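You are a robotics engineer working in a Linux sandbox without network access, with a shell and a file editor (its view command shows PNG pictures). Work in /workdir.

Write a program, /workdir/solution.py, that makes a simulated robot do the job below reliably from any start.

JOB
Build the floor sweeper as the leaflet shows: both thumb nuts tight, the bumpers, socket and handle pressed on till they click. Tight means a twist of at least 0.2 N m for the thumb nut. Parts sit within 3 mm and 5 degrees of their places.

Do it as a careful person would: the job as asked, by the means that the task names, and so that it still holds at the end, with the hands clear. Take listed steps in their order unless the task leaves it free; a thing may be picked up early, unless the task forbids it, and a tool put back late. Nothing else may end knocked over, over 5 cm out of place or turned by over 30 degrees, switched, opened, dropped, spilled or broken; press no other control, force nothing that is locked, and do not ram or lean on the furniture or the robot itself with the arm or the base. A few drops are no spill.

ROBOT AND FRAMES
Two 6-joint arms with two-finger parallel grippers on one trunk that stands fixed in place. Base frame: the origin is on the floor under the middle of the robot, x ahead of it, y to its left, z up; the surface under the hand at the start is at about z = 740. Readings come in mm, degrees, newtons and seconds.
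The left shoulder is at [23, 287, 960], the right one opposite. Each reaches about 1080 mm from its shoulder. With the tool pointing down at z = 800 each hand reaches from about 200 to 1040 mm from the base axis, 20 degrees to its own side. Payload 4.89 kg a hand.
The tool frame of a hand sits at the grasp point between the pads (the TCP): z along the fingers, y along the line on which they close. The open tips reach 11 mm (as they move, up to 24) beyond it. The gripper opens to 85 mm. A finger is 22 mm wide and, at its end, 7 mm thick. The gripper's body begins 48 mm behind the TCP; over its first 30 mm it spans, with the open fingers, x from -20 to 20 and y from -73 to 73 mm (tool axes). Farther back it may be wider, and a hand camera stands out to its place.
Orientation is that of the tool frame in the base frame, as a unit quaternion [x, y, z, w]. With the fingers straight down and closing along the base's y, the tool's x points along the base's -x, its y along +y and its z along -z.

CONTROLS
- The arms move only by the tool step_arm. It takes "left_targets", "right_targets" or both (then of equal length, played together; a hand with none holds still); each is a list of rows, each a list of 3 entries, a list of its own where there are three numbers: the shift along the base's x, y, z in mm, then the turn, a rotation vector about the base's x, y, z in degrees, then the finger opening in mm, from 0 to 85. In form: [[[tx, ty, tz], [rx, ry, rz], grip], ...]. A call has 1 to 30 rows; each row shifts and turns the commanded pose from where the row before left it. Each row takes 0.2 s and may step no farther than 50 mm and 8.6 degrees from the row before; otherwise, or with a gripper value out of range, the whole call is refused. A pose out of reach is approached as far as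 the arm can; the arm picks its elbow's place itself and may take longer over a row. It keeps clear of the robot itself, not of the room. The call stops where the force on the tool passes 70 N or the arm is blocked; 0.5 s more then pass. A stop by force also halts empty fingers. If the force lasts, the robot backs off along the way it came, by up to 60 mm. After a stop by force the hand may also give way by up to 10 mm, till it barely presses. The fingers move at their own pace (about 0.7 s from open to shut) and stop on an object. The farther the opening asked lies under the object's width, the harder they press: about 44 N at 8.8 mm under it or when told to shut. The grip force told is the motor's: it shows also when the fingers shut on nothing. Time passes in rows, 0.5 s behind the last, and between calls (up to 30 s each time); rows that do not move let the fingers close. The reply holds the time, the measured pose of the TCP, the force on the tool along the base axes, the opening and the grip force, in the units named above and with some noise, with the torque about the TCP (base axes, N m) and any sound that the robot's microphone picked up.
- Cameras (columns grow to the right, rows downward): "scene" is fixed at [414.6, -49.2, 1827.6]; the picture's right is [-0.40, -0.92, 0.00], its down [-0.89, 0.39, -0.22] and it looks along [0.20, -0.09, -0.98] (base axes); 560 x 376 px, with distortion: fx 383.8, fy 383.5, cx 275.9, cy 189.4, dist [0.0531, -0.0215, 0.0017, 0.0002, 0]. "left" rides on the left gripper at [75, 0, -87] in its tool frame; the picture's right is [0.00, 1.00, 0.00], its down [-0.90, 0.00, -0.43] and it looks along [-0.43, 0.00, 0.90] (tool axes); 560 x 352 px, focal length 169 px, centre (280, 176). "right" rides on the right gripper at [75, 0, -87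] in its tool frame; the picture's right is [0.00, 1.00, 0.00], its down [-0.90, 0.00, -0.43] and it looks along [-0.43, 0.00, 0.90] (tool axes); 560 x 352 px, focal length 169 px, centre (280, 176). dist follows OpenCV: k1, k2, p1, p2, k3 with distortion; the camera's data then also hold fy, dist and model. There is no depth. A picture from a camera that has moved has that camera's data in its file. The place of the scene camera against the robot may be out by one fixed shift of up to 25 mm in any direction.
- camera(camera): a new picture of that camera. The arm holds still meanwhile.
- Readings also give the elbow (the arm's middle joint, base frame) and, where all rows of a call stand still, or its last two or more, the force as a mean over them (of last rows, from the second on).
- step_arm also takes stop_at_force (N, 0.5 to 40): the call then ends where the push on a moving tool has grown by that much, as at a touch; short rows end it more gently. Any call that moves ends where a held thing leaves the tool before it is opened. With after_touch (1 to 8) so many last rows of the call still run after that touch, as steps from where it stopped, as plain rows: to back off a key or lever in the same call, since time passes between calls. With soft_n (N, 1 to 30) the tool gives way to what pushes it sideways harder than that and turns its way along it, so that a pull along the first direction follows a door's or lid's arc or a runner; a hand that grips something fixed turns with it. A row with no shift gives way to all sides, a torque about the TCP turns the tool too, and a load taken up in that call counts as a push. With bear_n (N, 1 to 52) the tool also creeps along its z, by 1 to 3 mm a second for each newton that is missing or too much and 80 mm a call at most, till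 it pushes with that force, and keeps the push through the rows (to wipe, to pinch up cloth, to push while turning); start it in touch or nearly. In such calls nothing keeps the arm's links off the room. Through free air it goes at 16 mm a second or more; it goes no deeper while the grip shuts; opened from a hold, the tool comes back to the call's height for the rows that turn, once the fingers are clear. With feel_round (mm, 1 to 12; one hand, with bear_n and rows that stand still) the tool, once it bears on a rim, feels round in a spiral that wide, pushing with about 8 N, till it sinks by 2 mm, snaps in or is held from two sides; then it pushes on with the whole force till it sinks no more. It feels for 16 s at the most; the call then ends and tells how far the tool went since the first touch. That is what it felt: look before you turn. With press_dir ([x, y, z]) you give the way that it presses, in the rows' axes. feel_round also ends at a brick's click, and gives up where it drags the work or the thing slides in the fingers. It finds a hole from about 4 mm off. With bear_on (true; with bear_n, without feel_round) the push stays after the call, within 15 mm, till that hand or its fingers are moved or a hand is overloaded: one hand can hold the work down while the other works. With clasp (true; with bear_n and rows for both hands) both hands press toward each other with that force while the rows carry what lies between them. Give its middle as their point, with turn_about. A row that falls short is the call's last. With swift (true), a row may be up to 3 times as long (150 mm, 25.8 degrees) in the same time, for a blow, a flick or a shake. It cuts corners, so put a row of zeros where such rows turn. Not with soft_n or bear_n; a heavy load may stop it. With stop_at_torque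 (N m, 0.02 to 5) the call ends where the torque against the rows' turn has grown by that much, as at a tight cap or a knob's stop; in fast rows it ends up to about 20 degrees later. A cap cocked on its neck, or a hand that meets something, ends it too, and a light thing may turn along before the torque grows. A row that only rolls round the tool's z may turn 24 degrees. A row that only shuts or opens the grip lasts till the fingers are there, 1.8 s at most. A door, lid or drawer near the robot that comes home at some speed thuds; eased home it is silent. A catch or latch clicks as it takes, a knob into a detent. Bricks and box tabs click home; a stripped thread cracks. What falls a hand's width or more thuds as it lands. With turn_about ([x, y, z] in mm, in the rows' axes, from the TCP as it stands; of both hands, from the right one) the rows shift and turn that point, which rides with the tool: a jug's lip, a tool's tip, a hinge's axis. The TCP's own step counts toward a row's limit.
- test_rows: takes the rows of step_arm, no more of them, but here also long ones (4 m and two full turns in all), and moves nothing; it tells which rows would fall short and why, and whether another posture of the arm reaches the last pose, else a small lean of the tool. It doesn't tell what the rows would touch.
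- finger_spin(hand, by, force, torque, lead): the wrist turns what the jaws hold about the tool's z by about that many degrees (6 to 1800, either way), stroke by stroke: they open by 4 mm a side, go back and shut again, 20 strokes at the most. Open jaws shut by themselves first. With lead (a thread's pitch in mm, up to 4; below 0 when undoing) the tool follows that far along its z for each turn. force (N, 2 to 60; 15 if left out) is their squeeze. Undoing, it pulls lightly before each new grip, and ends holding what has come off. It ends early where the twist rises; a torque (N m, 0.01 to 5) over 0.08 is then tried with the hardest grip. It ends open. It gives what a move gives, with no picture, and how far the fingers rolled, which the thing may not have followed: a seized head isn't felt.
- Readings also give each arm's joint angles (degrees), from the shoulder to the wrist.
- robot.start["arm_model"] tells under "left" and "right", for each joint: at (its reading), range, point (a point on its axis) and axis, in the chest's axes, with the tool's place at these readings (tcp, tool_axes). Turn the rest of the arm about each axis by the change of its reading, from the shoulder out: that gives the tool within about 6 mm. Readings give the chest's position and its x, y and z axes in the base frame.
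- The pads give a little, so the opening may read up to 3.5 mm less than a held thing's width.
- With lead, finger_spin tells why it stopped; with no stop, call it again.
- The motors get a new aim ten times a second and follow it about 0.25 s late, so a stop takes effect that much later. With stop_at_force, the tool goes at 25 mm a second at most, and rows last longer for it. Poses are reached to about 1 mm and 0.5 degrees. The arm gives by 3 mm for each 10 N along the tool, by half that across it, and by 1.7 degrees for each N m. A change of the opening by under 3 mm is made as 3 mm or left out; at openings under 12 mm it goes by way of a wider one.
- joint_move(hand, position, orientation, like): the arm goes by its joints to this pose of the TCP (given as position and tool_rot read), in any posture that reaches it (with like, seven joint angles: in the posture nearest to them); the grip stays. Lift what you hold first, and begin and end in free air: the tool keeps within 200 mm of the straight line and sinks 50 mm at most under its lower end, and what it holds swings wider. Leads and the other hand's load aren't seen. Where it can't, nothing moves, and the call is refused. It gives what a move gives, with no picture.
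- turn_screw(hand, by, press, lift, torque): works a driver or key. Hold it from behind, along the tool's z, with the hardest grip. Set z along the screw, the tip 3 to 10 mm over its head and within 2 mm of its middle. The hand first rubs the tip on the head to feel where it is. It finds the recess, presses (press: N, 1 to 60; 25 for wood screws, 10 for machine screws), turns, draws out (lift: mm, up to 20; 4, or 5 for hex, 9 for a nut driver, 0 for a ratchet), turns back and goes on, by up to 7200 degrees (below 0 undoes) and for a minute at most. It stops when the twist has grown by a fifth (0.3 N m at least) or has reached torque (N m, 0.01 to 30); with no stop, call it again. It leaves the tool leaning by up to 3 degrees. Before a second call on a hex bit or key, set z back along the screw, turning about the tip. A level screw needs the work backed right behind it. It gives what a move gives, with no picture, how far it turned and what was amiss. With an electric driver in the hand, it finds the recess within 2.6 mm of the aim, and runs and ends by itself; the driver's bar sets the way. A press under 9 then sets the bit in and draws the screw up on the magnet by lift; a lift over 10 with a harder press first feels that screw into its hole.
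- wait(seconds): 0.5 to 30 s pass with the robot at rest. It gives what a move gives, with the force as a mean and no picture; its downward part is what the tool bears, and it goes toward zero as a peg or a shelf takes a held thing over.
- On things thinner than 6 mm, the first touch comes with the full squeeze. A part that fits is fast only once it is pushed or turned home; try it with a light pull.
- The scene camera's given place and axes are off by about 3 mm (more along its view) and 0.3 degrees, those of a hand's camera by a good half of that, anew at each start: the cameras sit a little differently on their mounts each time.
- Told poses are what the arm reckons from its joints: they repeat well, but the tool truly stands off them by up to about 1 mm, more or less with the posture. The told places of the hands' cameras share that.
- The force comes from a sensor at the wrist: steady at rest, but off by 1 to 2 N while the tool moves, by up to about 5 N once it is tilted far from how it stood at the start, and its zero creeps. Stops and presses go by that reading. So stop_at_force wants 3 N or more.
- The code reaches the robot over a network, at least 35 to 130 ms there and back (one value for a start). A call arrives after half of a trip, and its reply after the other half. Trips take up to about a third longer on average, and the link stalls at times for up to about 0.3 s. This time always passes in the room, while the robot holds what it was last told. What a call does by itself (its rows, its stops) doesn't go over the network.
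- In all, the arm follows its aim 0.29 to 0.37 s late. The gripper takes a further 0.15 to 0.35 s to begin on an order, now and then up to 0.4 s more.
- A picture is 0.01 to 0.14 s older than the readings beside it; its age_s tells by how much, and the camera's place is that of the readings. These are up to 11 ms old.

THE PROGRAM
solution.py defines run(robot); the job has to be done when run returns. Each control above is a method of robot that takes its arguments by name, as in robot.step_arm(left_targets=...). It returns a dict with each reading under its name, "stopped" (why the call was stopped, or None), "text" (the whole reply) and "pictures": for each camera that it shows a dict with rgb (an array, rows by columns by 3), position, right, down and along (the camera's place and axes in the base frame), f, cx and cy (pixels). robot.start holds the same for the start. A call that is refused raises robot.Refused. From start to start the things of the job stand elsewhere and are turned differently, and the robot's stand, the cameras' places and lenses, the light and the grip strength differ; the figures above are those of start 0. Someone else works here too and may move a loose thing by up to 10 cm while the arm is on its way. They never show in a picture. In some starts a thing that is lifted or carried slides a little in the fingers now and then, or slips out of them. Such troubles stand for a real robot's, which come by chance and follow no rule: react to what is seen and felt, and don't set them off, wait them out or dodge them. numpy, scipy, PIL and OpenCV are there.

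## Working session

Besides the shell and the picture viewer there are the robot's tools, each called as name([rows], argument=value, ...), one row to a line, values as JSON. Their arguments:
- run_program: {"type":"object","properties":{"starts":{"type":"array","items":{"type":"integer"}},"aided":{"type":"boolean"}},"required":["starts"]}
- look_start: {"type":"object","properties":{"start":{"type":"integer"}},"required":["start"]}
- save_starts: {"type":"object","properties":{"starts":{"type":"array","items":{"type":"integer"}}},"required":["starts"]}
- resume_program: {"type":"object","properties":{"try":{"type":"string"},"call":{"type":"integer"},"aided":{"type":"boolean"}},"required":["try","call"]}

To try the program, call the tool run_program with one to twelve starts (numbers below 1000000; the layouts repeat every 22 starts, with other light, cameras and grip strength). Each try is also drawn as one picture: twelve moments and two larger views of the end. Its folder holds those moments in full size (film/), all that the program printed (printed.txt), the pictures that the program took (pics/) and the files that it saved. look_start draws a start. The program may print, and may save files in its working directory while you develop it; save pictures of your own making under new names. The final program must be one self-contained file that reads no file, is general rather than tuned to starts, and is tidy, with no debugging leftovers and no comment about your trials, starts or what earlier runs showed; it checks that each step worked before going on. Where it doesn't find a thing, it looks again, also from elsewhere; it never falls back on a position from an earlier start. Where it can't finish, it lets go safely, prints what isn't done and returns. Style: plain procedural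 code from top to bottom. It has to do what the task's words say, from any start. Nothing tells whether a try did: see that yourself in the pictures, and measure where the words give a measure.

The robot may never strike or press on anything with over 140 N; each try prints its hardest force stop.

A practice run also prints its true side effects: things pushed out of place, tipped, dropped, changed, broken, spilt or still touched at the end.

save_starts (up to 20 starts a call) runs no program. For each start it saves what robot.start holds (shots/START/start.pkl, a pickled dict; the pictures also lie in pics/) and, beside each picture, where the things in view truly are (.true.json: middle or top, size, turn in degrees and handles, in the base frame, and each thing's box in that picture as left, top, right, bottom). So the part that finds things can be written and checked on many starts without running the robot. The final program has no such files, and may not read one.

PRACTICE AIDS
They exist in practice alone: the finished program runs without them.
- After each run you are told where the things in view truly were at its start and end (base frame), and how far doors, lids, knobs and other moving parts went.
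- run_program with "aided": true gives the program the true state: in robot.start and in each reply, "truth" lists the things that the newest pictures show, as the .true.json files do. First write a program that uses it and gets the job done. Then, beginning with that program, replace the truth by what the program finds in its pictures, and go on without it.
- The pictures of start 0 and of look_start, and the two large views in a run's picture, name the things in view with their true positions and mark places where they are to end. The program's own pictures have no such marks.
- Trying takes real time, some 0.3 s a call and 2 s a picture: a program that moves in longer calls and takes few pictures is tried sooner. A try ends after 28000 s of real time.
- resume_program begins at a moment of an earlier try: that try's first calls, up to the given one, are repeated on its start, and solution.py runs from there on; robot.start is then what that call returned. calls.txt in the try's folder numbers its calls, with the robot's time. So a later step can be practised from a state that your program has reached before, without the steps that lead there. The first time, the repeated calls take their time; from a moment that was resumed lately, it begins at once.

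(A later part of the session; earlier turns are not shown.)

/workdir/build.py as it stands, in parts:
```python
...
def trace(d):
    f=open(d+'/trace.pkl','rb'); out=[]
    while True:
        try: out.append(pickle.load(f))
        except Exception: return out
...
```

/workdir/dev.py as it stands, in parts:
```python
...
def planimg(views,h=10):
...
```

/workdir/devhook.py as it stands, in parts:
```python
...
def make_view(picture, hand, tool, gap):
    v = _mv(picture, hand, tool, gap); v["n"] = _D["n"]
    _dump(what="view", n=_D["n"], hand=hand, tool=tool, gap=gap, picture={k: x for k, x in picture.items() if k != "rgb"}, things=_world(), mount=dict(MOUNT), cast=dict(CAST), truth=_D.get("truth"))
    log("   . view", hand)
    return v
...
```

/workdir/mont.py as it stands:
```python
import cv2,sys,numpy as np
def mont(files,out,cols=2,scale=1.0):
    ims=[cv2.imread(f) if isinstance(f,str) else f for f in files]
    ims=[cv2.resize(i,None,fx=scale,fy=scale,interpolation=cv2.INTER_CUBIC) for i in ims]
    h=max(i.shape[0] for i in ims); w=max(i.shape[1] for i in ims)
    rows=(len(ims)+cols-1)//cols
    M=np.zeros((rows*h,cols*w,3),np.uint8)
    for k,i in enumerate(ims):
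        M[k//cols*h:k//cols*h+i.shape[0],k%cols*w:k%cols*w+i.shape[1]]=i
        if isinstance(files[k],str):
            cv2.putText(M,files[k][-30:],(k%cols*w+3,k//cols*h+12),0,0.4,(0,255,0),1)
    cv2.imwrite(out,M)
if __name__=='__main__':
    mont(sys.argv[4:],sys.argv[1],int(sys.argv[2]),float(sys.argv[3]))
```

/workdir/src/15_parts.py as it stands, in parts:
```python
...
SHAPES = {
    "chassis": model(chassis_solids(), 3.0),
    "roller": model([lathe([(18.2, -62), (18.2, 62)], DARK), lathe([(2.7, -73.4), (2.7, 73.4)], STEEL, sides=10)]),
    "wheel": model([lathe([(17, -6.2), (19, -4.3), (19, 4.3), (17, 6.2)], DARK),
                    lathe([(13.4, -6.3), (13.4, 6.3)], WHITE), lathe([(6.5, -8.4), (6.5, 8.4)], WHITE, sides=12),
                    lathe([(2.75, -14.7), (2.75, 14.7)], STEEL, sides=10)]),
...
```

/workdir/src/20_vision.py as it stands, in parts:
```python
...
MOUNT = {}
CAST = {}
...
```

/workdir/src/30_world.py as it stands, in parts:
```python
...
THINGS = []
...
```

run_program(starts=[22,23,24,25,26,27,28,29,30,31,32], aided=true)

```text
start 22: the program ran to its end; ended at 49 s after 24 calls; force stops 0; side effects: none; picture: runs/006_start22/film.png
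truly, at the start (base frame, mm): sweeper chassis middle [628.0, -84.0, 768.0], turned -95.0 degrees; brush roller middle [441.0, -427.0, 759.0], turned -43.0 degrees; drive wheel middle [932.0, -430.0, 754.0], turned 139.0 degrees; drive wheel middle [668.0, -451.0, 754.0], turned 143.0 degrees; drive wheel middle [779.0, -448.0, 754.0], turned 130.0 degrees; drive wheel middle [867.0, -486.0, 754.0], turned 53.0 degrees; brush comb middle [645.0, -345.0, 761.0], turned -90.0 degrees; dust pan middle [664.0, 96.0, 756.0], turned -3.0 degrees; brush comb middle [692.0, -345.0, 761.0], turned -90.0 degrees; dust pan middle [868.0, 181.0, 756.0], turned -132.0 degrees; sweeper cover middle [505.0, 225.0, 757.0], turned 5.0 degrees; thumb nut middle [766.0, 117.0, 747.0], turned 156.0 degrees; corner bumper middle [775.0, -137.0, 755.0], turned 2.0 degrees; thumb nut middle [481.0, -75.0, 747.0], turned -174.0 degrees; corner bumper middle [426.0, -220.0, 747.0], turned 175.0 degrees; handle socket middle [769.0, -43.0, 760.0], turned 19.0 degrees
truly, at the end (base frame, mm): sweeper chassis middle [628.0, -84.0, 768.0], turned -95.0 degrees; brush roller middle [441.0, -427.0, 759.0], turned -43.0 degrees; drive wheel middle [932.0, -430.0, 754.0], turned 139.0 degrees; drive wheel middle [668.0, -451.0, 754.0], turned 143.0 degrees; drive wheel middle [779.0, -448.0, 754.0], turned 130.0 degrees; drive wheel middle [867.0, -486.0, 754.0], turned 53.0 degrees; brush comb middle [645.0, -345.0, 761.0], turned -90.0 degrees; brush comb middle [692.0, -345.0, 761.0], turned -90.0 degrees; sweeper cover middle [505.0, 225.0, 757.0], turned 5.0 degrees; corner bumper middle [775.0, -137.0, 755.0], turned 2.0 degrees; thumb nut middle [481.0, -75.0, 747.0], turned -174.0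 degrees; corner bumper middle [426.0, -220.0, 747.0], turned 175.0 degrees; handle socket middle [769.0, -43.0, 760.0], turned 19.0 degrees; telescopic handle middle [812.0, -411.0, 853.0], turned -90.0 degrees; display header middle [790.0, -635.0, 810.0], turned -90.0 degrees; lane divider middle [635.0, -566.0, 773.0], turned -90.0 degrees
calls 24 clock 48.5 real 43 cpu 2

start 23: the program ran to its end; ended at 48 s after 24 calls; force stops 0; side effects: none; picture: runs/006_start23/film.png
truly, at the start (base frame, mm): sweeper chassis middle [605.0, 62.0, 768.0], turned -87.0 degrees; brush roller middle [510.0, -182.0, 766.0], turned 115.0 degrees; drive wheel middle [741.0, -311.0, 754.0], turned 165.0 degrees; drive wheel middle [821.0, -318.0, 754.0], turned 78.0 degrees; drive wheel middle [621.0, -303.0, 754.0], turned -98.0 degrees; drive wheel middle [833.0, -179.0, 754.0], turned 116.0 degrees; brush comb middle [595.0, -195.0, 761.0], turned -90.0 degrees; dust pan middle [765.0, 283.0, 756.0], turned 91.0 degrees; brush comb middle [642.0, -195.0, 761.0], turned -90.0 degrees; dust pan middle [872.0, 356.0, 756.0], turned 163.0 degrees; sweeper cover middle [479.0, 350.0, 757.0], turned 75.0 degrees; thumb nut middle [403.0, 145.0, 747.0], turned 77.0 degrees; corner bumper middle [458.0, 27.0, 747.0], turned 21.0 degrees; thumb nut middle [768.0, 160.0, 755.0], turned -133.0 degrees; corner bumper middle [759.0, -43.0, 755.0], turned -87.0 degrees; handle socket middle [695.0, 231.0, 752.0], turned 76.0 degrees
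truly, at the end (base frame, mm): sweeper chassis middle [605.0, 62.0, 768.0], turned -87.0 degrees; brush roller middle [510.0, -182.0, 766.0], turned 115.0 degrees; drive wheel middle [741.0, -311.0, 754.0], turned 165.0 degrees; drive wheel middle [821.0, -318.0, 754.0], turned 78.0 degrees; drive wheel middle [621.0, -303.0, 754.0], turned -98.0 degrees; drive wheel middle [833.0, -179.0, 754.0], turned 116.0 degrees; brush comb middle [595.0, -195.0, 761.0], turned -90.0 degrees; dust pan middle [765.0, 283.0, 756.0], turned 91.0 degrees; brush comb middle [642.0, -195.0, 761.0], turned -90.0 degrees; dust pan middle [872.0, 356.0, 756.0], turned 163.0 degrees; sweeper cover middle [479.0, 350.0, 757.0], turned 75.0 degrees; thumb nut middle [403.0, 145.0, 747.0], turned 77.0 degrees; corner bumper middle [458.0, 27.0, 747.0], turned 21.0 degrees; thumb nut middle [768.0, 160.0, 755.0], turned -133.0 degrees; corner bumper middle [759.0, -43.0, 755.0], turned -87.0 degrees; handle socket middle [695.0, 231.0, 752.0], turned 76.0 degrees
calls 24 clock 47.7 real 42 cpu 2

start 24: the program ran to its end; ended at 46 s after 24 calls; force stops 0; side effects: none; picture: runs/006_start24/film.png
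truly, at the start (base frame, mm): sweeper chassis middle [645.0, -90.0, 768.0], turned -90.0 degrees; brush roller middle [512.0, -186.0, 758.0], turned -104.0 degrees; drive wheel middle [587.0, -293.0, 766.0], turned 128.0 degrees; drive wheel middle [767.0, -406.0, 766.0], turned 105.0 degrees; drive wheel middle [856.0, -389.0, 754.0], turned -148.0 degrees; drive wheel middle [673.0, -453.0, 754.0], turned -99.0 degrees; brush comb middle [645.0, -345.0, 761.0], turned -90.0 degrees; dust pan middle [747.0, 217.0, 756.0], turned -89.0 degrees; brush comb middle [692.0, -345.0, 761.0], turned -90.0 degrees; dust pan middle [820.0, 214.0, 756.0], turned -94.0 degrees; sweeper cover middle [559.0, 242.0, 757.0], turned 79.0 degrees; thumb nut middle [680.0, 87.0, 747.0], turned -133.0 degrees; corner bumper middle [834.0, -137.0, 747.0], turned 101.0 degrees; thumb nut middle [750.0, 93.0, 747.0], turned 74.0 degrees; corner bumper middle [767.0, -225.0, 751.0], turned -160.0 degrees; handle socket middle [913.0, 186.0, 752.0], turned -168.0 degrees
truly, at the end (base frame, mm): sweeper chassis middle [645.0, -90.0, 768.0], turned -90.0 degrees; brush roller middle [512.0, -186.0, 758.0], turned -104.0 degrees; drive wheel middle [587.0, -293.0, 766.0], turned 128.0 degrees; drive wheel middle [767.0, -406.0, 766.0], turned 105.0 degrees; drive wheel middle [856.0, -389.0, 754.0], turned -148.0 degrees; drive wheel middle [673.0, -453.0, 754.0], turned -99.0 degrees; brush comb middle [645.0, -345.0, 761.0], turned -90.0 degrees; dust pan middle [747.0, 217.0, 756.0], turned -89.0 degrees; brush comb middle [692.0, -345.0, 761.0], turned -90.0 degrees; dust pan middle [820.0, 214.0, 756.0], turned -94.0 degrees; sweeper cover middle [559.0, 242.0, 757.0], turned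 79.0 degrees; thumb nut middle [680.0, 87.0, 747.0], turned -133.0 degrees; corner bumper middle [834.0, -137.0, 747.0], turned 101.0 degrees; thumb nut middle [750.0, 93.0, 747.0], turned 74.0 degrees; corner bumper middle [767.0, -225.0, 751.0], turned -160.0 degrees; handle socket middle [913.0, 186.0, 752.0], turned -168.0 degrees
calls 24 clock 45.4 real 41 cpu 2

start 25: the program ran to its end; ended at 49 s after 24 calls; force stops 0; side effects: none; picture: runs/006_start25/film.png
truly, at the start (base frame, mm): sweeper chassis middle [646.0, 53.0, 768.0], turned -92.0 degrees; brush roller middle [606.0, -219.0, 766.0], turned 97.0 degrees; drive wheel middle [708.0, -325.0, 754.0], turned -94.0 degrees; drive wheel middle [746.0, -249.0, 766.0], turned 3.0 degrees; drive wheel middle [485.0, -276.0, 754.0], turned -4.0 degrees; drive wheel middle [886.0, -288.0, 754.0], turned 69.0 degrees; brush comb middle [645.0, -195.0, 761.0], turned -90.0 degrees; dust pan middle [754.0, 342.0, 756.0], turned -91.0 degrees; brush comb middle [692.0, -195.0, 761.0], turned -90.0 degrees; dust pan middle [841.0, 309.0, 756.0], turned -92.0 degrees; sweeper cover middle [596.0, 316.0, 757.0], turned 174.0 degrees; thumb nut middle [521.0, -112.0, 747.0], turned 56.0 degrees; corner bumper middle [764.0, 215.0, 747.0], turned 85.0 degrees; thumb nut middle [846.0, 136.0, 747.0], turned -10.0 degrees; corner bumper middle [677.0, -315.0, 747.0], turned 65.0 degrees; handle socket middle [507.0, 37.0, 752.0], turned 137.0 degrees
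truly, at the end (base frame, mm): sweeper chassis middle [646.0, 53.0, 768.0], turned -92.0 degrees; brush roller middle [606.0, -219.0, 766.0], turned 97.0 degrees; drive wheel middle [708.0, -325.0, 754.0], turned -94.0 degrees; drive wheel middle [746.0, -249.0, 766.0], turned 3.0 degrees; drive wheel middle [485.0, -276.0, 754.0], turned -4.0 degrees; drive wheel middle [886.0, -288.0, 754.0], turned 69.0 degrees; brush comb middle [645.0, -195.0, 761.0], turned -90.0 degrees; dust pan middle [754.0, 342.0, 756.0], turned -91.0 degrees; brush comb middle [692.0, -195.0, 761.0], turned -90.0 degrees; dust pan middle [841.0, 309.0, 756.0], turned -92.0 degrees; sweeper cover middle [596.0, 316.0, 757.0], turned 174.0 degrees; thumb nut middle [521.0, -112.0, 747.0], turned 56.0 degrees; corner bumper middle [764.0, 215.0, 747.0], turned 85.0 degrees; thumb nut middle [846.0, 136.0, 747.0], turned -10.0 degrees; corner bumper middle [677.0, -315.0, 747.0], turned 65.0 degrees; handle socket middle [507.0, 37.0, 752.0], turned 137.0 degrees
calls 24 clock 49.1 real 43 cpu 2

start 26: the program ran to its end; ended at 48 s after 24 calls; force stops 0; side effects: none; picture: runs/006_start26/film.png
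truly, at the start (base frame, mm): sweeper chassis middle [572.0, 118.0, 768.0], turned 14.0 degrees; brush roller middle [635.0, -145.0, 769.0], turned -90.0 degrees; drive wheel middle [843.0, -40.0, 759.0], turned -173.0 degrees; drive wheel middle [540.0, -123.0, 754.0], turned 61.0 degrees; drive wheel middle [914.0, -115.0, 754.0], turned -108.0 degrees; drive wheel middle [850.0, -261.0, 754.0], turned -161.0 degrees; brush comb middle [695.0, -145.0, 761.0], turned -90.0 degrees; dust pan middle [759.0, 411.0, 756.0], turned 148.0 degrees; brush comb middle [742.0, -145.0, 761.0], turned -90.0 degrees; dust pan middle [920.0, 415.0, 756.0], turned -100.0 degrees; sweeper cover middle [577.0, 357.0, 757.0], turned 107.0 degrees; thumb nut middle [840.0, 162.0, 755.0], turned -90.0 degrees; corner bumper middle [747.0, 212.0, 747.0], turned -93.0 degrees; thumb nut middle [762.0, 307.0, 747.0], turned 128.0 degrees; corner bumper middle [763.0, -283.0, 747.0], turned 158.0 degrees; handle socket middle [891.0, 68.0, 752.0], turned -76.0 degrees
truly, at the end (base frame, mm): sweeper chassis middle [572.0, 118.0, 768.0], turned 14.0 degrees; brush roller middle [635.0, -145.0, 769.0], turned -90.0 degrees; drive wheel middle [843.0, -40.0, 759.0], turned -173.0 degrees; drive wheel middle [540.0, -123.0, 754.0], turned 61.0 degrees; drive wheel middle [914.0, -115.0, 754.0], turned -108.0 degrees; drive wheel middle [850.0, -261.0, 754.0], turned -161.0 degrees; brush comb middle [695.0, -145.0, 761.0], turned -90.0 degrees; dust pan middle [759.0, 411.0, 756.0], turned 148.0 degrees; brush comb middle [742.0, -145.0, 761.0], turned -90.0 degrees; dust pan middle [920.0, 415.0, 756.0], turned -100.0 degrees; sweeper cover middle [577.0, 357.0, 757.0], turned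 107.0 degrees; thumb nut middle [840.0, 162.0, 755.0], turned -90.0 degrees; corner bumper middle [747.0, 212.0, 747.0], turned -93.0 degrees; thumb nut middle [762.0, 307.0, 747.0], turned 128.0 degrees; corner bumper middle [763.0, -283.0, 747.0], turned 158.0 degrees; handle socket middle [891.0, 68.0, 752.0], turned -76.0 degrees
calls 24 clock 47.5 real 42 cpu 2

start 27: the program ran to its end; ended at 46 s after 24 calls; force stops 0; side effects: none; picture: runs/006_start27/film.png
truly, at the start (base frame, mm): sweeper chassis middle [581.0, 89.0, 768.0], turned -97.0 degrees; brush roller middle [439.0, -179.0, 758.0], turned 25.0 degrees; drive wheel middle [733.0, -210.0, 766.0], turned 155.0 degrees; drive wheel middle [843.0, -268.0, 754.0], turned 65.0 degrees; drive wheel middle [551.0, -215.0, 766.0], turned 104.0 degrees; drive wheel middle [610.0, -305.0, 754.0], turned 53.0 degrees; brush comb middle [595.0, -195.0, 761.0], turned -90.0 degrees; dust pan middle [642.0, 392.0, 756.0], turned 114.0 degrees; brush comb middle [642.0, -195.0, 761.0], turned -90.0 degrees; dust pan middle [855.0, 366.0, 756.0], turned -179.0 degrees; sweeper cover middle [460.0, 405.0, 757.0], turned -88.0 degrees; thumb nut middle [704.0, 244.0, 747.0], turned -16.0 degrees; corner bumper middle [414.0, 141.0, 747.0], turned -105.0 degrees; thumb nut middle [715.0, -74.0, 747.0], turned 81.0 degrees; corner bumper middle [776.0, 65.0, 747.0], turned 34.0 degrees; handle socket middle [725.0, 67.0, 771.0], turned -95.0 degrees
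truly, at the end (base frame, mm): sweeper chassis middle [581.0, 89.0, 768.0], turned -97.0 degrees; brush roller middle [439.0, -179.0, 758.0], turned 25.0 degrees; drive wheel middle [733.0, -210.0, 766.0], turned 155.0 degrees; drive wheel middle [843.0, -268.0, 754.0], turned 65.0 degrees; drive wheel middle [551.0, -215.0, 766.0], turned 104.0 degrees; drive wheel middle [610.0, -305.0, 754.0], turned 53.0 degrees; brush comb middle [595.0, -195.0, 761.0], turned -90.0 degrees; dust pan middle [642.0, 392.0, 756.0], turned 114.0 degrees; brush comb middle [642.0, -195.0, 761.0], turned -90.0 degrees; dust pan middle [855.0, 366.0, 756.0], turned -179.0 degrees; sweeper cover middle [460.0, 405.0, 757.0], turned -88.0 degrees; thumb nut middle [704.0, 244.0, 747.0], turned -16.0 degrees; corner bumper middle [414.0, 141.0, 747.0], turned -105.0 degrees; thumb nut middle [715.0, -74.0, 747.0], turned 81.0 degrees; corner bumper middle [776.0, 65.0, 747.0], turned 34.0 degrees; handle socket middle [725.0, 67.0, 771.0], turned -95.0 degrees
calls 24 clock 46.0 real 41 cpu 2

start 28: the program ran to its end; ended at 47 s after 24 calls; force stops 0; side effects: none; picture: runs/006_start28/film.png
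truly, at the start (base frame, mm): sweeper chassis middle [667.0, -77.0, 768.0], turned -92.0 degrees; brush roller middle [507.0, -259.0, 763.0], turned -7.0 degrees; drive wheel middle [617.0, -459.0, 754.0], turned -36.0 degrees; drive wheel middle [858.0, -341.0, 754.0], turned 177.0 degrees; drive wheel middle [805.0, -471.0, 754.0], turned 165.0 degrees; drive wheel middle [766.0, -512.0, 754.0], turned 96.0 degrees; brush comb middle [645.0, -345.0, 761.0], turned -90.0 degrees; dust pan middle [743.0, 171.0, 756.0], turned -94.0 degrees; brush comb middle [692.0, -345.0, 761.0], turned -90.0 degrees; dust pan middle [862.0, 239.0, 756.0], turned 25.0 degrees; sweeper cover middle [568.0, 231.0, 757.0], turned 35.0 degrees; thumb nut middle [549.0, -136.0, 747.0], turned -90.0 degrees; corner bumper middle [818.0, 128.0, 747.0], turned 54.0 degrees; thumb nut middle [462.0, -122.0, 747.0], turned 160.0 degrees; corner bumper middle [970.0, -324.0, 747.0], turned -21.0 degrees; handle socket middle [416.0, -46.0, 752.0], turned -147.0 degrees
truly, at the end (base frame, mm): sweeper chassis middle [667.0, -77.0, 768.0], turned -92.0 degrees; brush roller middle [507.0, -259.0, 763.0], turned -7.0 degrees; drive wheel middle [617.0, -459.0, 754.0], turned -36.0 degrees; drive wheel middle [858.0, -341.0, 754.0], turned 177.0 degrees; drive wheel middle [805.0, -471.0, 754.0], turned 165.0 degrees; drive wheel middle [766.0, -512.0, 754.0], turned 96.0 degrees; brush comb middle [645.0, -345.0, 761.0], turned -90.0 degrees; dust pan middle [743.0, 171.0, 756.0], turned -94.0 degrees; brush comb middle [692.0, -345.0, 761.0], turned -90.0 degrees; dust pan middle [862.0, 239.0, 756.0], turned 25.0 degrees; sweeper cover middle [568.0, 231.0, 757.0], turned 35.0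 degrees; thumb nut middle [549.0, -136.0, 747.0], turned -90.0 degrees; corner bumper middle [818.0, 128.0, 747.0], turned 54.0 degrees; thumb nut middle [462.0, -122.0, 747.0], turned 160.0 degrees; corner bumper middle [970.0, -324.0, 747.0], turned -21.0 degrees; handle socket middle [416.0, -46.0, 752.0], turned -147.0 degrees
calls 24 clock 46.9 real 41 cpu 2

start 29: the program ran to its end; ended at 47 s after 24 calls; force stops 0; side effects: none; picture: runs/006_start29/film.png
truly, at the start (base frame, mm): sweeper chassis middle [587.0, -76.0, 768.0], turned -90.0 degrees; brush roller middle [444.0, -247.0, 758.0], turned -67.0 degrees; drive wheel middle [426.0, -65.0, 754.0], turned 19.0 degrees; drive wheel middle [814.0, -359.0, 754.0], turned -180.0 degrees; drive wheel middle [649.0, -456.0, 754.0], turned 2.0 degrees; drive wheel middle [486.0, -366.0, 754.0], turned -116.0 degrees; brush comb middle [595.0, -345.0, 761.0], turned -90.0 degrees; dust pan middle [695.0, 131.0, 756.0], turned 87.0 degrees; brush comb middle [642.0, -345.0, 761.0], turned -90.0 degrees; dust pan middle [702.0, 256.0, 756.0], turned -14.0 degrees; sweeper cover middle [482.0, 195.0, 757.0], turned 87.0 degrees; thumb nut middle [772.0, 89.0, 747.0], turned 28.0 degrees; corner bumper middle [725.0, -137.0, 755.0], turned 11.0 degrees; thumb nut middle [758.0, -30.0, 755.0], turned 3.0 degrees; corner bumper middle [770.0, -474.0, 747.0], turned -112.0 degrees; handle socket middle [791.0, 17.0, 752.0], turned 86.0 degrees
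truly, at the end (base frame, mm): sweeper chassis middle [587.0, -76.0, 768.0], turned -90.0 degrees; brush roller middle [444.0, -247.0, 758.0], turned -67.0 degrees; drive wheel middle [426.0, -65.0, 754.0], turned 19.0 degrees; drive wheel middle [814.0, -359.0, 754.0], turned -180.0 degrees; drive wheel middle [649.0, -456.0, 754.0], turned 2.0 degrees; drive wheel middle [486.0, -366.0, 754.0], turned -116.0 degrees; brush comb middle [595.0, -345.0, 761.0], turned -90.0 degrees; dust pan middle [695.0, 131.0, 756.0], turned 87.0 degrees; brush comb middle [642.0, -345.0, 761.0], turned -90.0 degrees; dust pan middle [702.0, 256.0, 756.0], turned -14.0 degrees; sweeper cover middle [482.0, 195.0, 757.0], turned 87.0 degrees; thumb nut middle [772.0, 89.0, 747.0], turned 28.0 degrees; corner bumper middle [725.0, -137.0, 755.0], turned 11.0 degrees; thumb nut middle [758.0, -30.0, 755.0], turned 3.0 degrees; corner bumper middle [770.0, -474.0, 747.0], turned -112.0 degrees; handle socket middle [791.0, 17.0, 752.0], turned 86.0 degrees
calls 24 clock 46.4 real 40 cpu 2

start 30: the program ran to its end; ended at 46 s after 24 calls; force stops 0; side effects: none; picture: runs/006_start30/film.png
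truly, at the start (base frame, mm): sweeper chassis middle [606.0, -20.0, 768.0], turned 179.0 degrees; brush roller middle [642.0, -185.0, 758.0], turned -154.0 degrees; drive wheel middle [736.0, -200.0, 769.0], turned -66.0 degrees; drive wheel middle [543.0, -280.0, 757.0], turned 21.0 degrees; drive wheel middle [1011.0, -239.0, 755.0], turned -71.0 degrees; drive wheel middle [959.0, -326.0, 754.0], turned -86.0 degrees; brush comb middle [661.0, -294.0, 761.0], turned -66.0 degrees; dust pan middle [825.0, 233.0, 756.0], turned -79.0 degrees; brush comb middle [704.0, -275.0, 761.0], turned -66.0 degrees; dust pan middle [951.0, 362.0, 756.0], turned 140.0 degrees; sweeper cover middle [618.0, 229.0, 757.0], turned 43.0 degrees; thumb nut middle [908.0, 149.0, 752.0], turned 61.0 degrees; corner bumper middle [948.0, 256.0, 747.0], turned -14.0 degrees; thumb nut middle [783.0, 129.0, 747.0], turned 175.0 degrees; corner bumper middle [816.0, -45.0, 747.0], turned -36.0 degrees; handle socket middle [809.0, 54.0, 752.0], turned -155.0 degrees
truly, at the end (base frame, mm): sweeper chassis middle [606.0, -20.0, 768.0], turned 179.0 degrees; brush roller middle [642.0, -185.0, 758.0], turned -154.0 degrees; drive wheel middle [736.0, -200.0, 769.0], turned -66.0 degrees; drive wheel middle [543.0, -280.0, 757.0], turned 21.0 degrees; drive wheel middle [1011.0, -239.0, 755.0], turned -71.0 degrees; drive wheel middle [959.0, -326.0, 754.0], turned -86.0 degrees; brush comb middle [661.0, -294.0, 761.0], turned -66.0 degrees; dust pan middle [825.0, 233.0, 756.0], turned -79.0 degrees; brush comb middle [704.0, -275.0, 761.0], turned -66.0 degrees; dust pan middle [951.0, 362.0, 756.0], turned 140.0 degrees; sweeper cover middle [618.0, 229.0, 757.0], turned 43.0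 degrees; thumb nut middle [908.0, 149.0, 752.0], turned 61.0 degrees; corner bumper middle [948.0, 256.0, 747.0], turned -14.0 degrees; thumb nut middle [783.0, 129.0, 747.0], turned 175.0 degrees; corner bumper middle [816.0, -45.0, 747.0], turned -36.0 degrees; handle socket middle [809.0, 54.0, 752.0], turned -155.0 degrees
calls 24 clock 45.9 real 40 cpu 2

start 31: the program ran to its end; ended at 48 s after 24 calls; force stops 0; side effects: none; picture: runs/006_start31/film.png
truly, at the start (base frame, mm): sweeper chassis middle [643.0, -86.0, 768.0], turned -88.0 degrees; brush roller middle [506.0, -134.0, 758.0], turned -79.0 degrees; drive wheel middle [496.0, -396.0, 754.0], turned 21.0 degrees; drive wheel middle [746.0, -470.0, 754.0], turned -101.0 degrees; drive wheel middle [852.0, -355.0, 755.0], turned -140.0 degrees; drive wheel middle [822.0, -168.0, 759.0], turned -176.0 degrees; brush comb middle [645.0, -345.0, 761.0], turned -90.0 degrees; dust pan middle [642.0, 186.0, 756.0], turned 97.0 degrees; brush comb middle [692.0, -345.0, 761.0], turned -90.0 degrees; dust pan middle [757.0, 208.0, 756.0], turned -109.0 degrees; sweeper cover middle [452.0, 171.0, 757.0], turned 86.0 degrees; thumb nut middle [776.0, -27.0, 755.0], turned -92.0 degrees; corner bumper middle [810.0, -81.0, 751.0], turned -53.0 degrees; thumb nut middle [980.0, -358.0, 747.0], turned 128.0 degrees; corner bumper middle [806.0, -140.0, 752.0], turned -21.0 degrees; handle socket middle [886.0, 210.0, 752.0], turned 14.0 degrees
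truly, at the end (base frame, mm): sweeper chassis middle [643.0, -86.0, 768.0], turned -88.0 degrees; brush roller middle [506.0, -134.0, 758.0], turned -79.0 degrees; drive wheel middle [496.0, -396.0, 754.0], turned 21.0 degrees; drive wheel middle [746.0, -470.0, 754.0], turned -101.0 degrees; drive wheel middle [852.0, -355.0, 755.0], turned -140.0 degrees; drive wheel middle [822.0, -168.0, 759.0], turned -176.0 degrees; brush comb middle [645.0, -345.0, 761.0], turned -90.0 degrees; dust pan middle [642.0, 186.0, 756.0], turned 97.0 degrees; brush comb middle [692.0, -345.0, 761.0], turned -90.0 degrees; dust pan middle [757.0, 208.0, 756.0], turned -109.0 degrees; sweeper cover middle [452.0, 171.0, 757.0], turned 86.0 degrees; thumb nut middle [776.0, -27.0, 755.0], turned -92.0 degrees; corner bumper middle [810.0, -81.0, 751.0], turned -53.0 degrees; thumb nut middle [980.0, -358.0, 747.0], turned 128.0 degrees; corner bumper middle [806.0, -140.0, 752.0], turned -21.0 degrees; handle socket middle [886.0, 210.0, 752.0], turned 14.0 degrees
calls 24 clock 47.6 real 42 cpu 2

start 32: the program ran to its end; ended at 48 s after 24 calls; force stops 0; side effects: none; picture: runs/006_start32/film.png
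truly, at the start (base frame, mm): sweeper chassis middle [552.0, 87.0, 768.0], turned -122.0 degrees; brush roller middle [561.0, -144.0, 766.0], turned -51.0 degrees; drive wheel middle [749.0, -76.0, 754.0], turned 119.0 degrees; drive wheel middle [929.0, -216.0, 754.0], turned 159.0 degrees; drive wheel middle [787.0, -183.0, 766.0], turned -121.0 degrees; drive wheel middle [769.0, -317.0, 754.0], turned -125.0 degrees; brush comb middle [643.0, -188.0, 761.0], turned -89.0 degrees; dust pan middle [744.0, 342.0, 756.0], turned -98.0 degrees; brush comb middle [690.0, -187.0, 761.0], turned -89.0 degrees; dust pan middle [836.0, 296.0, 756.0], turned 93.0 degrees; sweeper cover middle [555.0, 408.0, 757.0], turned -144.0 degrees; thumb nut middle [933.0, 318.0, 747.0], turned 16.0 degrees; corner bumper middle [797.0, 136.0, 755.0], turned 11.0 degrees; thumb nut middle [717.0, 43.0, 747.0], turned -136.0 degrees; corner bumper middle [726.0, 95.0, 747.0], turned 161.0 degrees; handle socket middle [838.0, -53.0, 754.0], turned 42.0 degrees
truly, at the end (base frame, mm): sweeper chassis middle [552.0, 87.0, 768.0], turned -122.0 degrees; drive wheel middle [749.0, -76.0, 754.0], turned 119.0 degrees; drive wheel middle [929.0, -216.0, 754.0], turned 159.0 degrees; drive wheel middle [787.0, -183.0, 766.0], turned -121.0 degrees; drive wheel middle [769.0, -317.0, 754.0], turned -125.0 degrees; brush comb middle [643.0, -188.0, 761.0], turned -89.0 degrees; dust pan middle [744.0, 342.0, 756.0], turned -98.0 degrees; brush comb middle [690.0, -187.0, 761.0], turned -89.0 degrees; dust pan middle [836.0, 296.0, 756.0], turned 93.0 degrees; sweeper cover middle [555.0, 408.0, 757.0], turned -144.0 degrees; thumb nut middle [933.0, 318.0, 747.0], turned 16.0 degrees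; corner bumper middle [797.0, 136.0, 755.0], turned 11.0 degrees; thumb nut middle [717.0, 43.0, 747.0], turned -136.0 degrees; corner bumper middle [726.0, 95.0, 747.0], turned 161.0 degrees; handle socket middle [838.0, -53.0, 754.0], turned 42.0 degrees; telescopic handle middle [811.0, -251.0, 853.0], turned -89.0 degrees
calls 24 clock 47.8 real 42 cpu 2
```

```bash
cd /workdir && cat >> dev.py <<'E'
from build import trace
def rundir(r): return glob.glob('/workdir/runs/'+r+'*')[0] if not os.path.isdir('/workdir/runs/'+r) else '/workdir/runs/'+r
def load_view(d,e):
    f=f"{d}/pics/{e['n']:03d}_{e['hand']}.png"
    p=dict(e['picture'],rgb=np.ascontiguousarray(cv2.imread(f)[:,:,::-1])); CAST.update(e['cast'])
    v=make_view(p,e['hand'],e['tool'],e['gap']); v['rgb']=p['rgb']; v['n']=e['n']; return v
def set_world(e):
    THINGS[:]=[dict(t,shape=SHAPES[t['kind']]) for t in e['things']]; MOUNT.update(e['mount'])
NAMES={'sweeper chassis':'chassis','brush roller':'roller','drive wheel':'wheel','brush comb':'comb','dust pan':'pan','sweeper cover':'cover','thumb nut':'nut','corner bumper':'bumper','handle socket':'socket','telescopic handle':'handle'}
def truth_of(es):
    out=[]
    for e in es:
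        for t in e.get('truth') or []:
            if not any(t['name']==u['name'] and np.linalg.norm(np.subtract(t['centre'],u['centre']))<8 for u in out): out.append(t)
    return out
E
cat > t4.py <<'E'
from dev import *
ims=[]
for s in range(22,33):
    d=rundir(f'006_start{s}'); es=[e for e in trace(d) if e['what']=='view']; vs=[load_view(d,e) for e in es]
    if s==22:
        for t in truth_of(es):
            if t['name'] not in NAMES or 'handle' in t['name']: print(t)
    ims.append(planimg(vs,0)[:,60:])
mont(ims[:9],'v/a.png',3,.75)
E
python3 t4.py
```

```text
[ WARN:0@0.697] global loadsave.cpp:275 findDecoder imread_('/workdir/runs/006_start22/pics/005_left.png'): can't open/read file: check file path/integrity
Traceback (most recent call last):
  File "/workdir/t4.py", line 4, in <module>
    d=rundir(f'006_start{s}'); es=[e for e in trace(d) if e['what']=='view']; vs=[load_view(d,e) for e in es]
                                                                                  ~~~~~~~~~^^^^^
  File "/workdir/dev.py", line 44, in load_view
    p=dict(e['picture'],rgb=np.ascontiguousarray(cv2.imread(f)[:,:,::-1])); CAST.update(e['cast'])
                                                 ~~~~~~~~~~~~~^^^^^^^^^^
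TypeError: 'NoneType' object is not subscriptable
```

View /workdir/v/a.png

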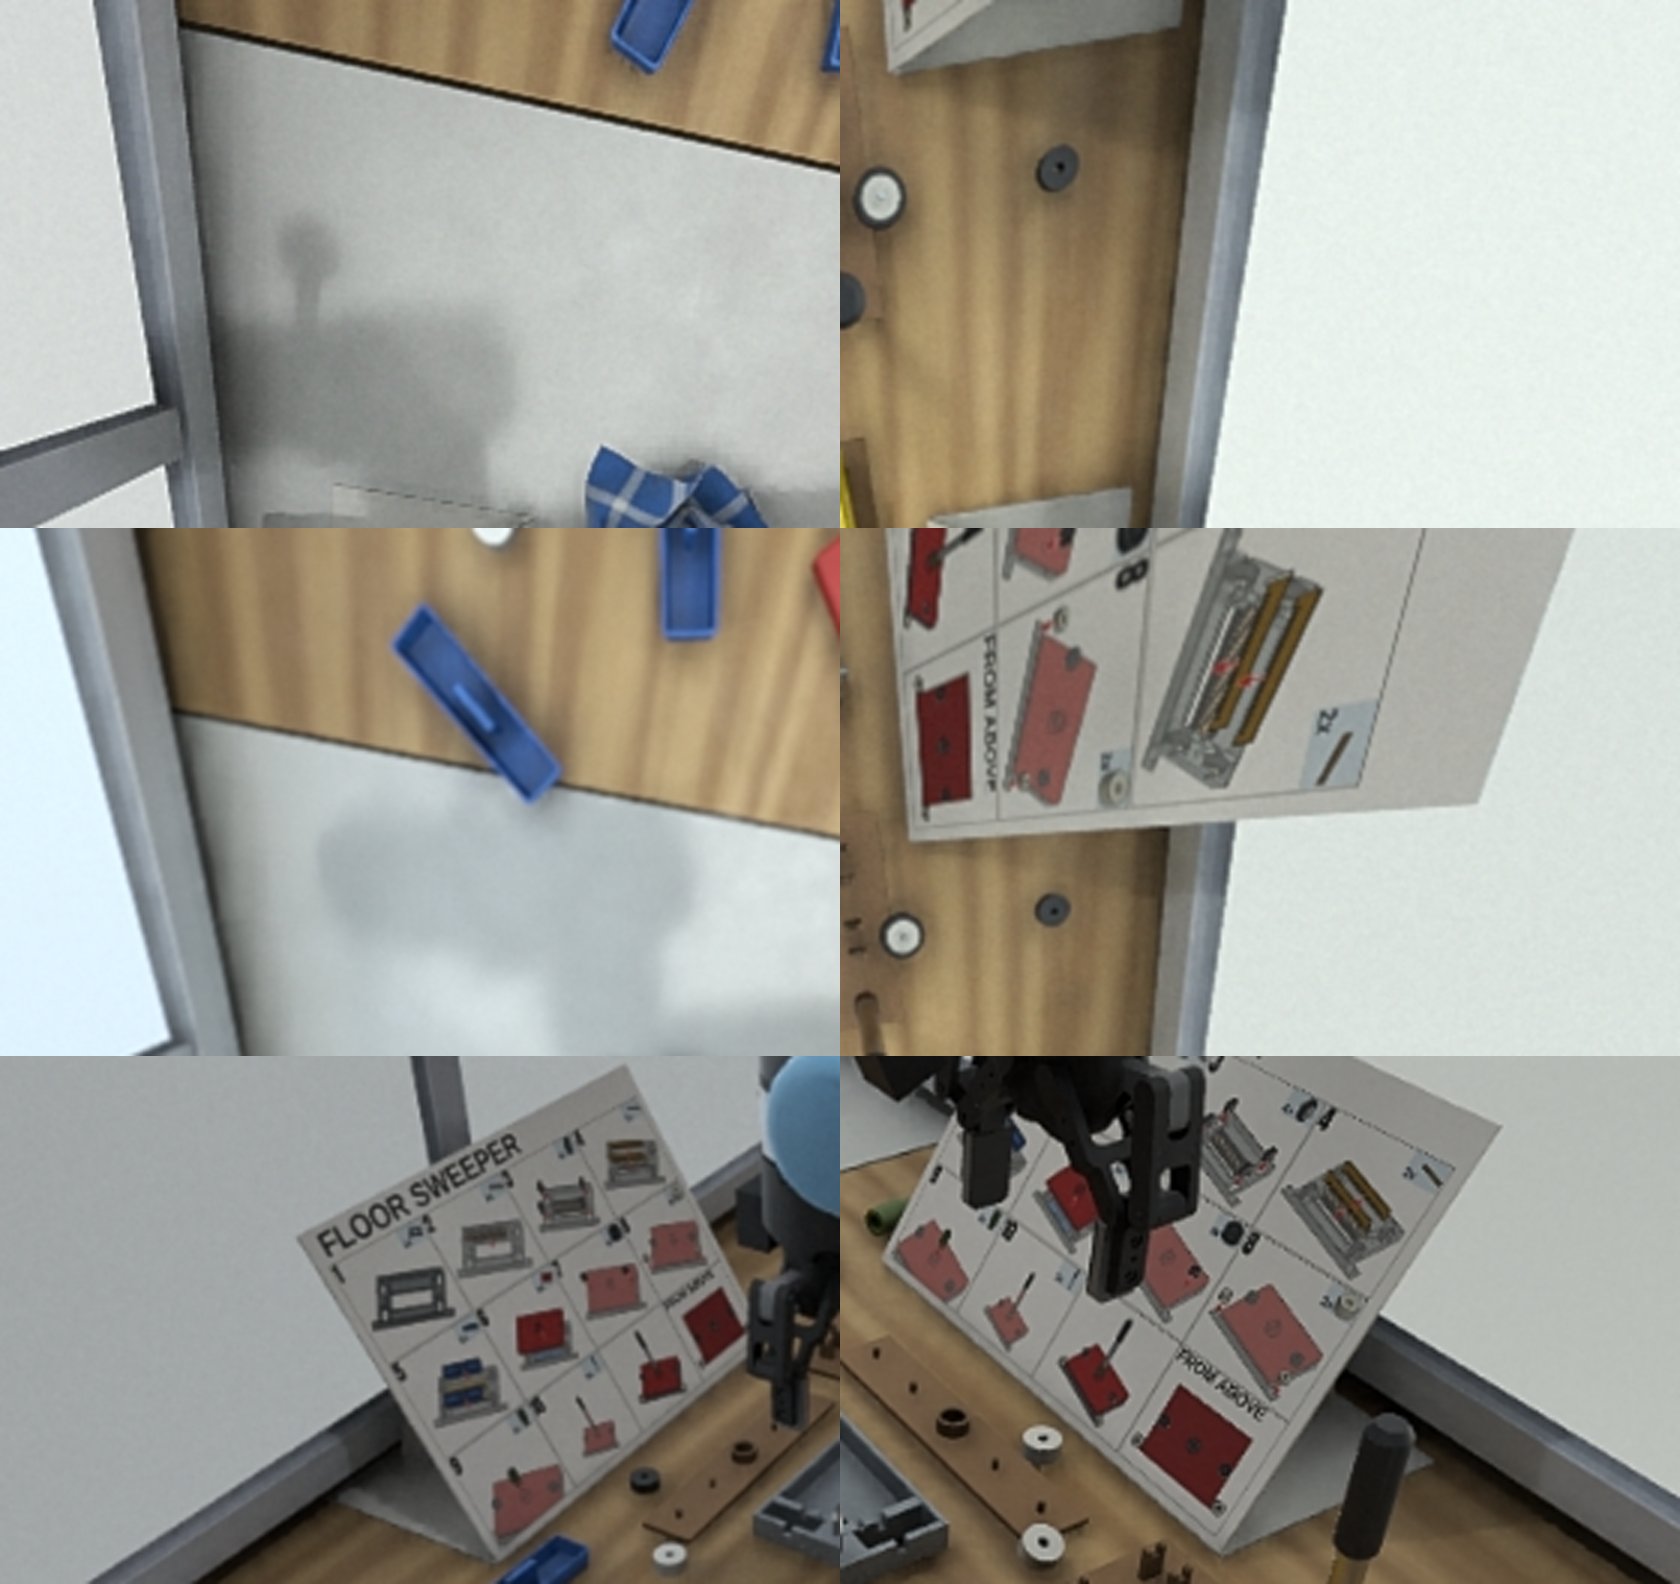

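```bash
cd /workdir && ls runs/006_start22/pics | grep png | tr '\n' ' '; cut -c1-100 runs/006_start22/calls.txt | head -9; grep view runs/006_start22/log.txt | tr '\n' ' '
```

```text
000_left.png 000_right.png 000_scene.png 006_left.png 009_left.png 011_left.png 014_left.png 016_left.png 020_right.png 023_right.png 025_right.png 028_right.png 030_right.png 1 2.0 s step_arm
2 3.8 s step_arm
3 7.4 s step_arm
4 10.6 s step_arm
5 10.8 s camera
6 14.4 s step_arm
7 14.6 s camera
8 19.0 s step_arm
9 19.2 s camera
[5 11s]    . view left [7 14s]    . view left [9 19s]    . view left [11 22s]    . view left [13 25s]    . view left [16 34s]    . view right [18 38s]    . view right [20 43s]    . view right [22 46s]    . view right [24 48s]    . view right 
```

```bash
cd /workdir && python3 - <<'E'
p='dev.py'; s=open(p).read()
s=s.replace('from build import trace\n','''import build
def trace(d):
    es=build.trace(d); vs=[e for e in es if e['what']=='view']
    fs=sorted([f for f in glob.glob(d+'/pics/*.png') if 'scene' not in f and not os.path.basename(f).startswith('000')],key=lambda f:int(os.path.basename(f).split('_')[0]))
    for e,f in zip(vs,fs[-len(vs):]): e['file']=f
    return es
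''')
s=s.replace('''f=f"{d}/pics/{e['n']:03d}_{e['hand']}.png"''','f=e["file"]')
open(p,'w').write(s)
E
python3 t4.py
```

```text
{'name': 'handle socket', 'centre': [769.0, -43.0, 760.0], 'size': [25.0, 25.0, 46.0], 'yaw': 19.0, 'tilt': 90, 'foot_top_z': [748.0, 773.0]}
```

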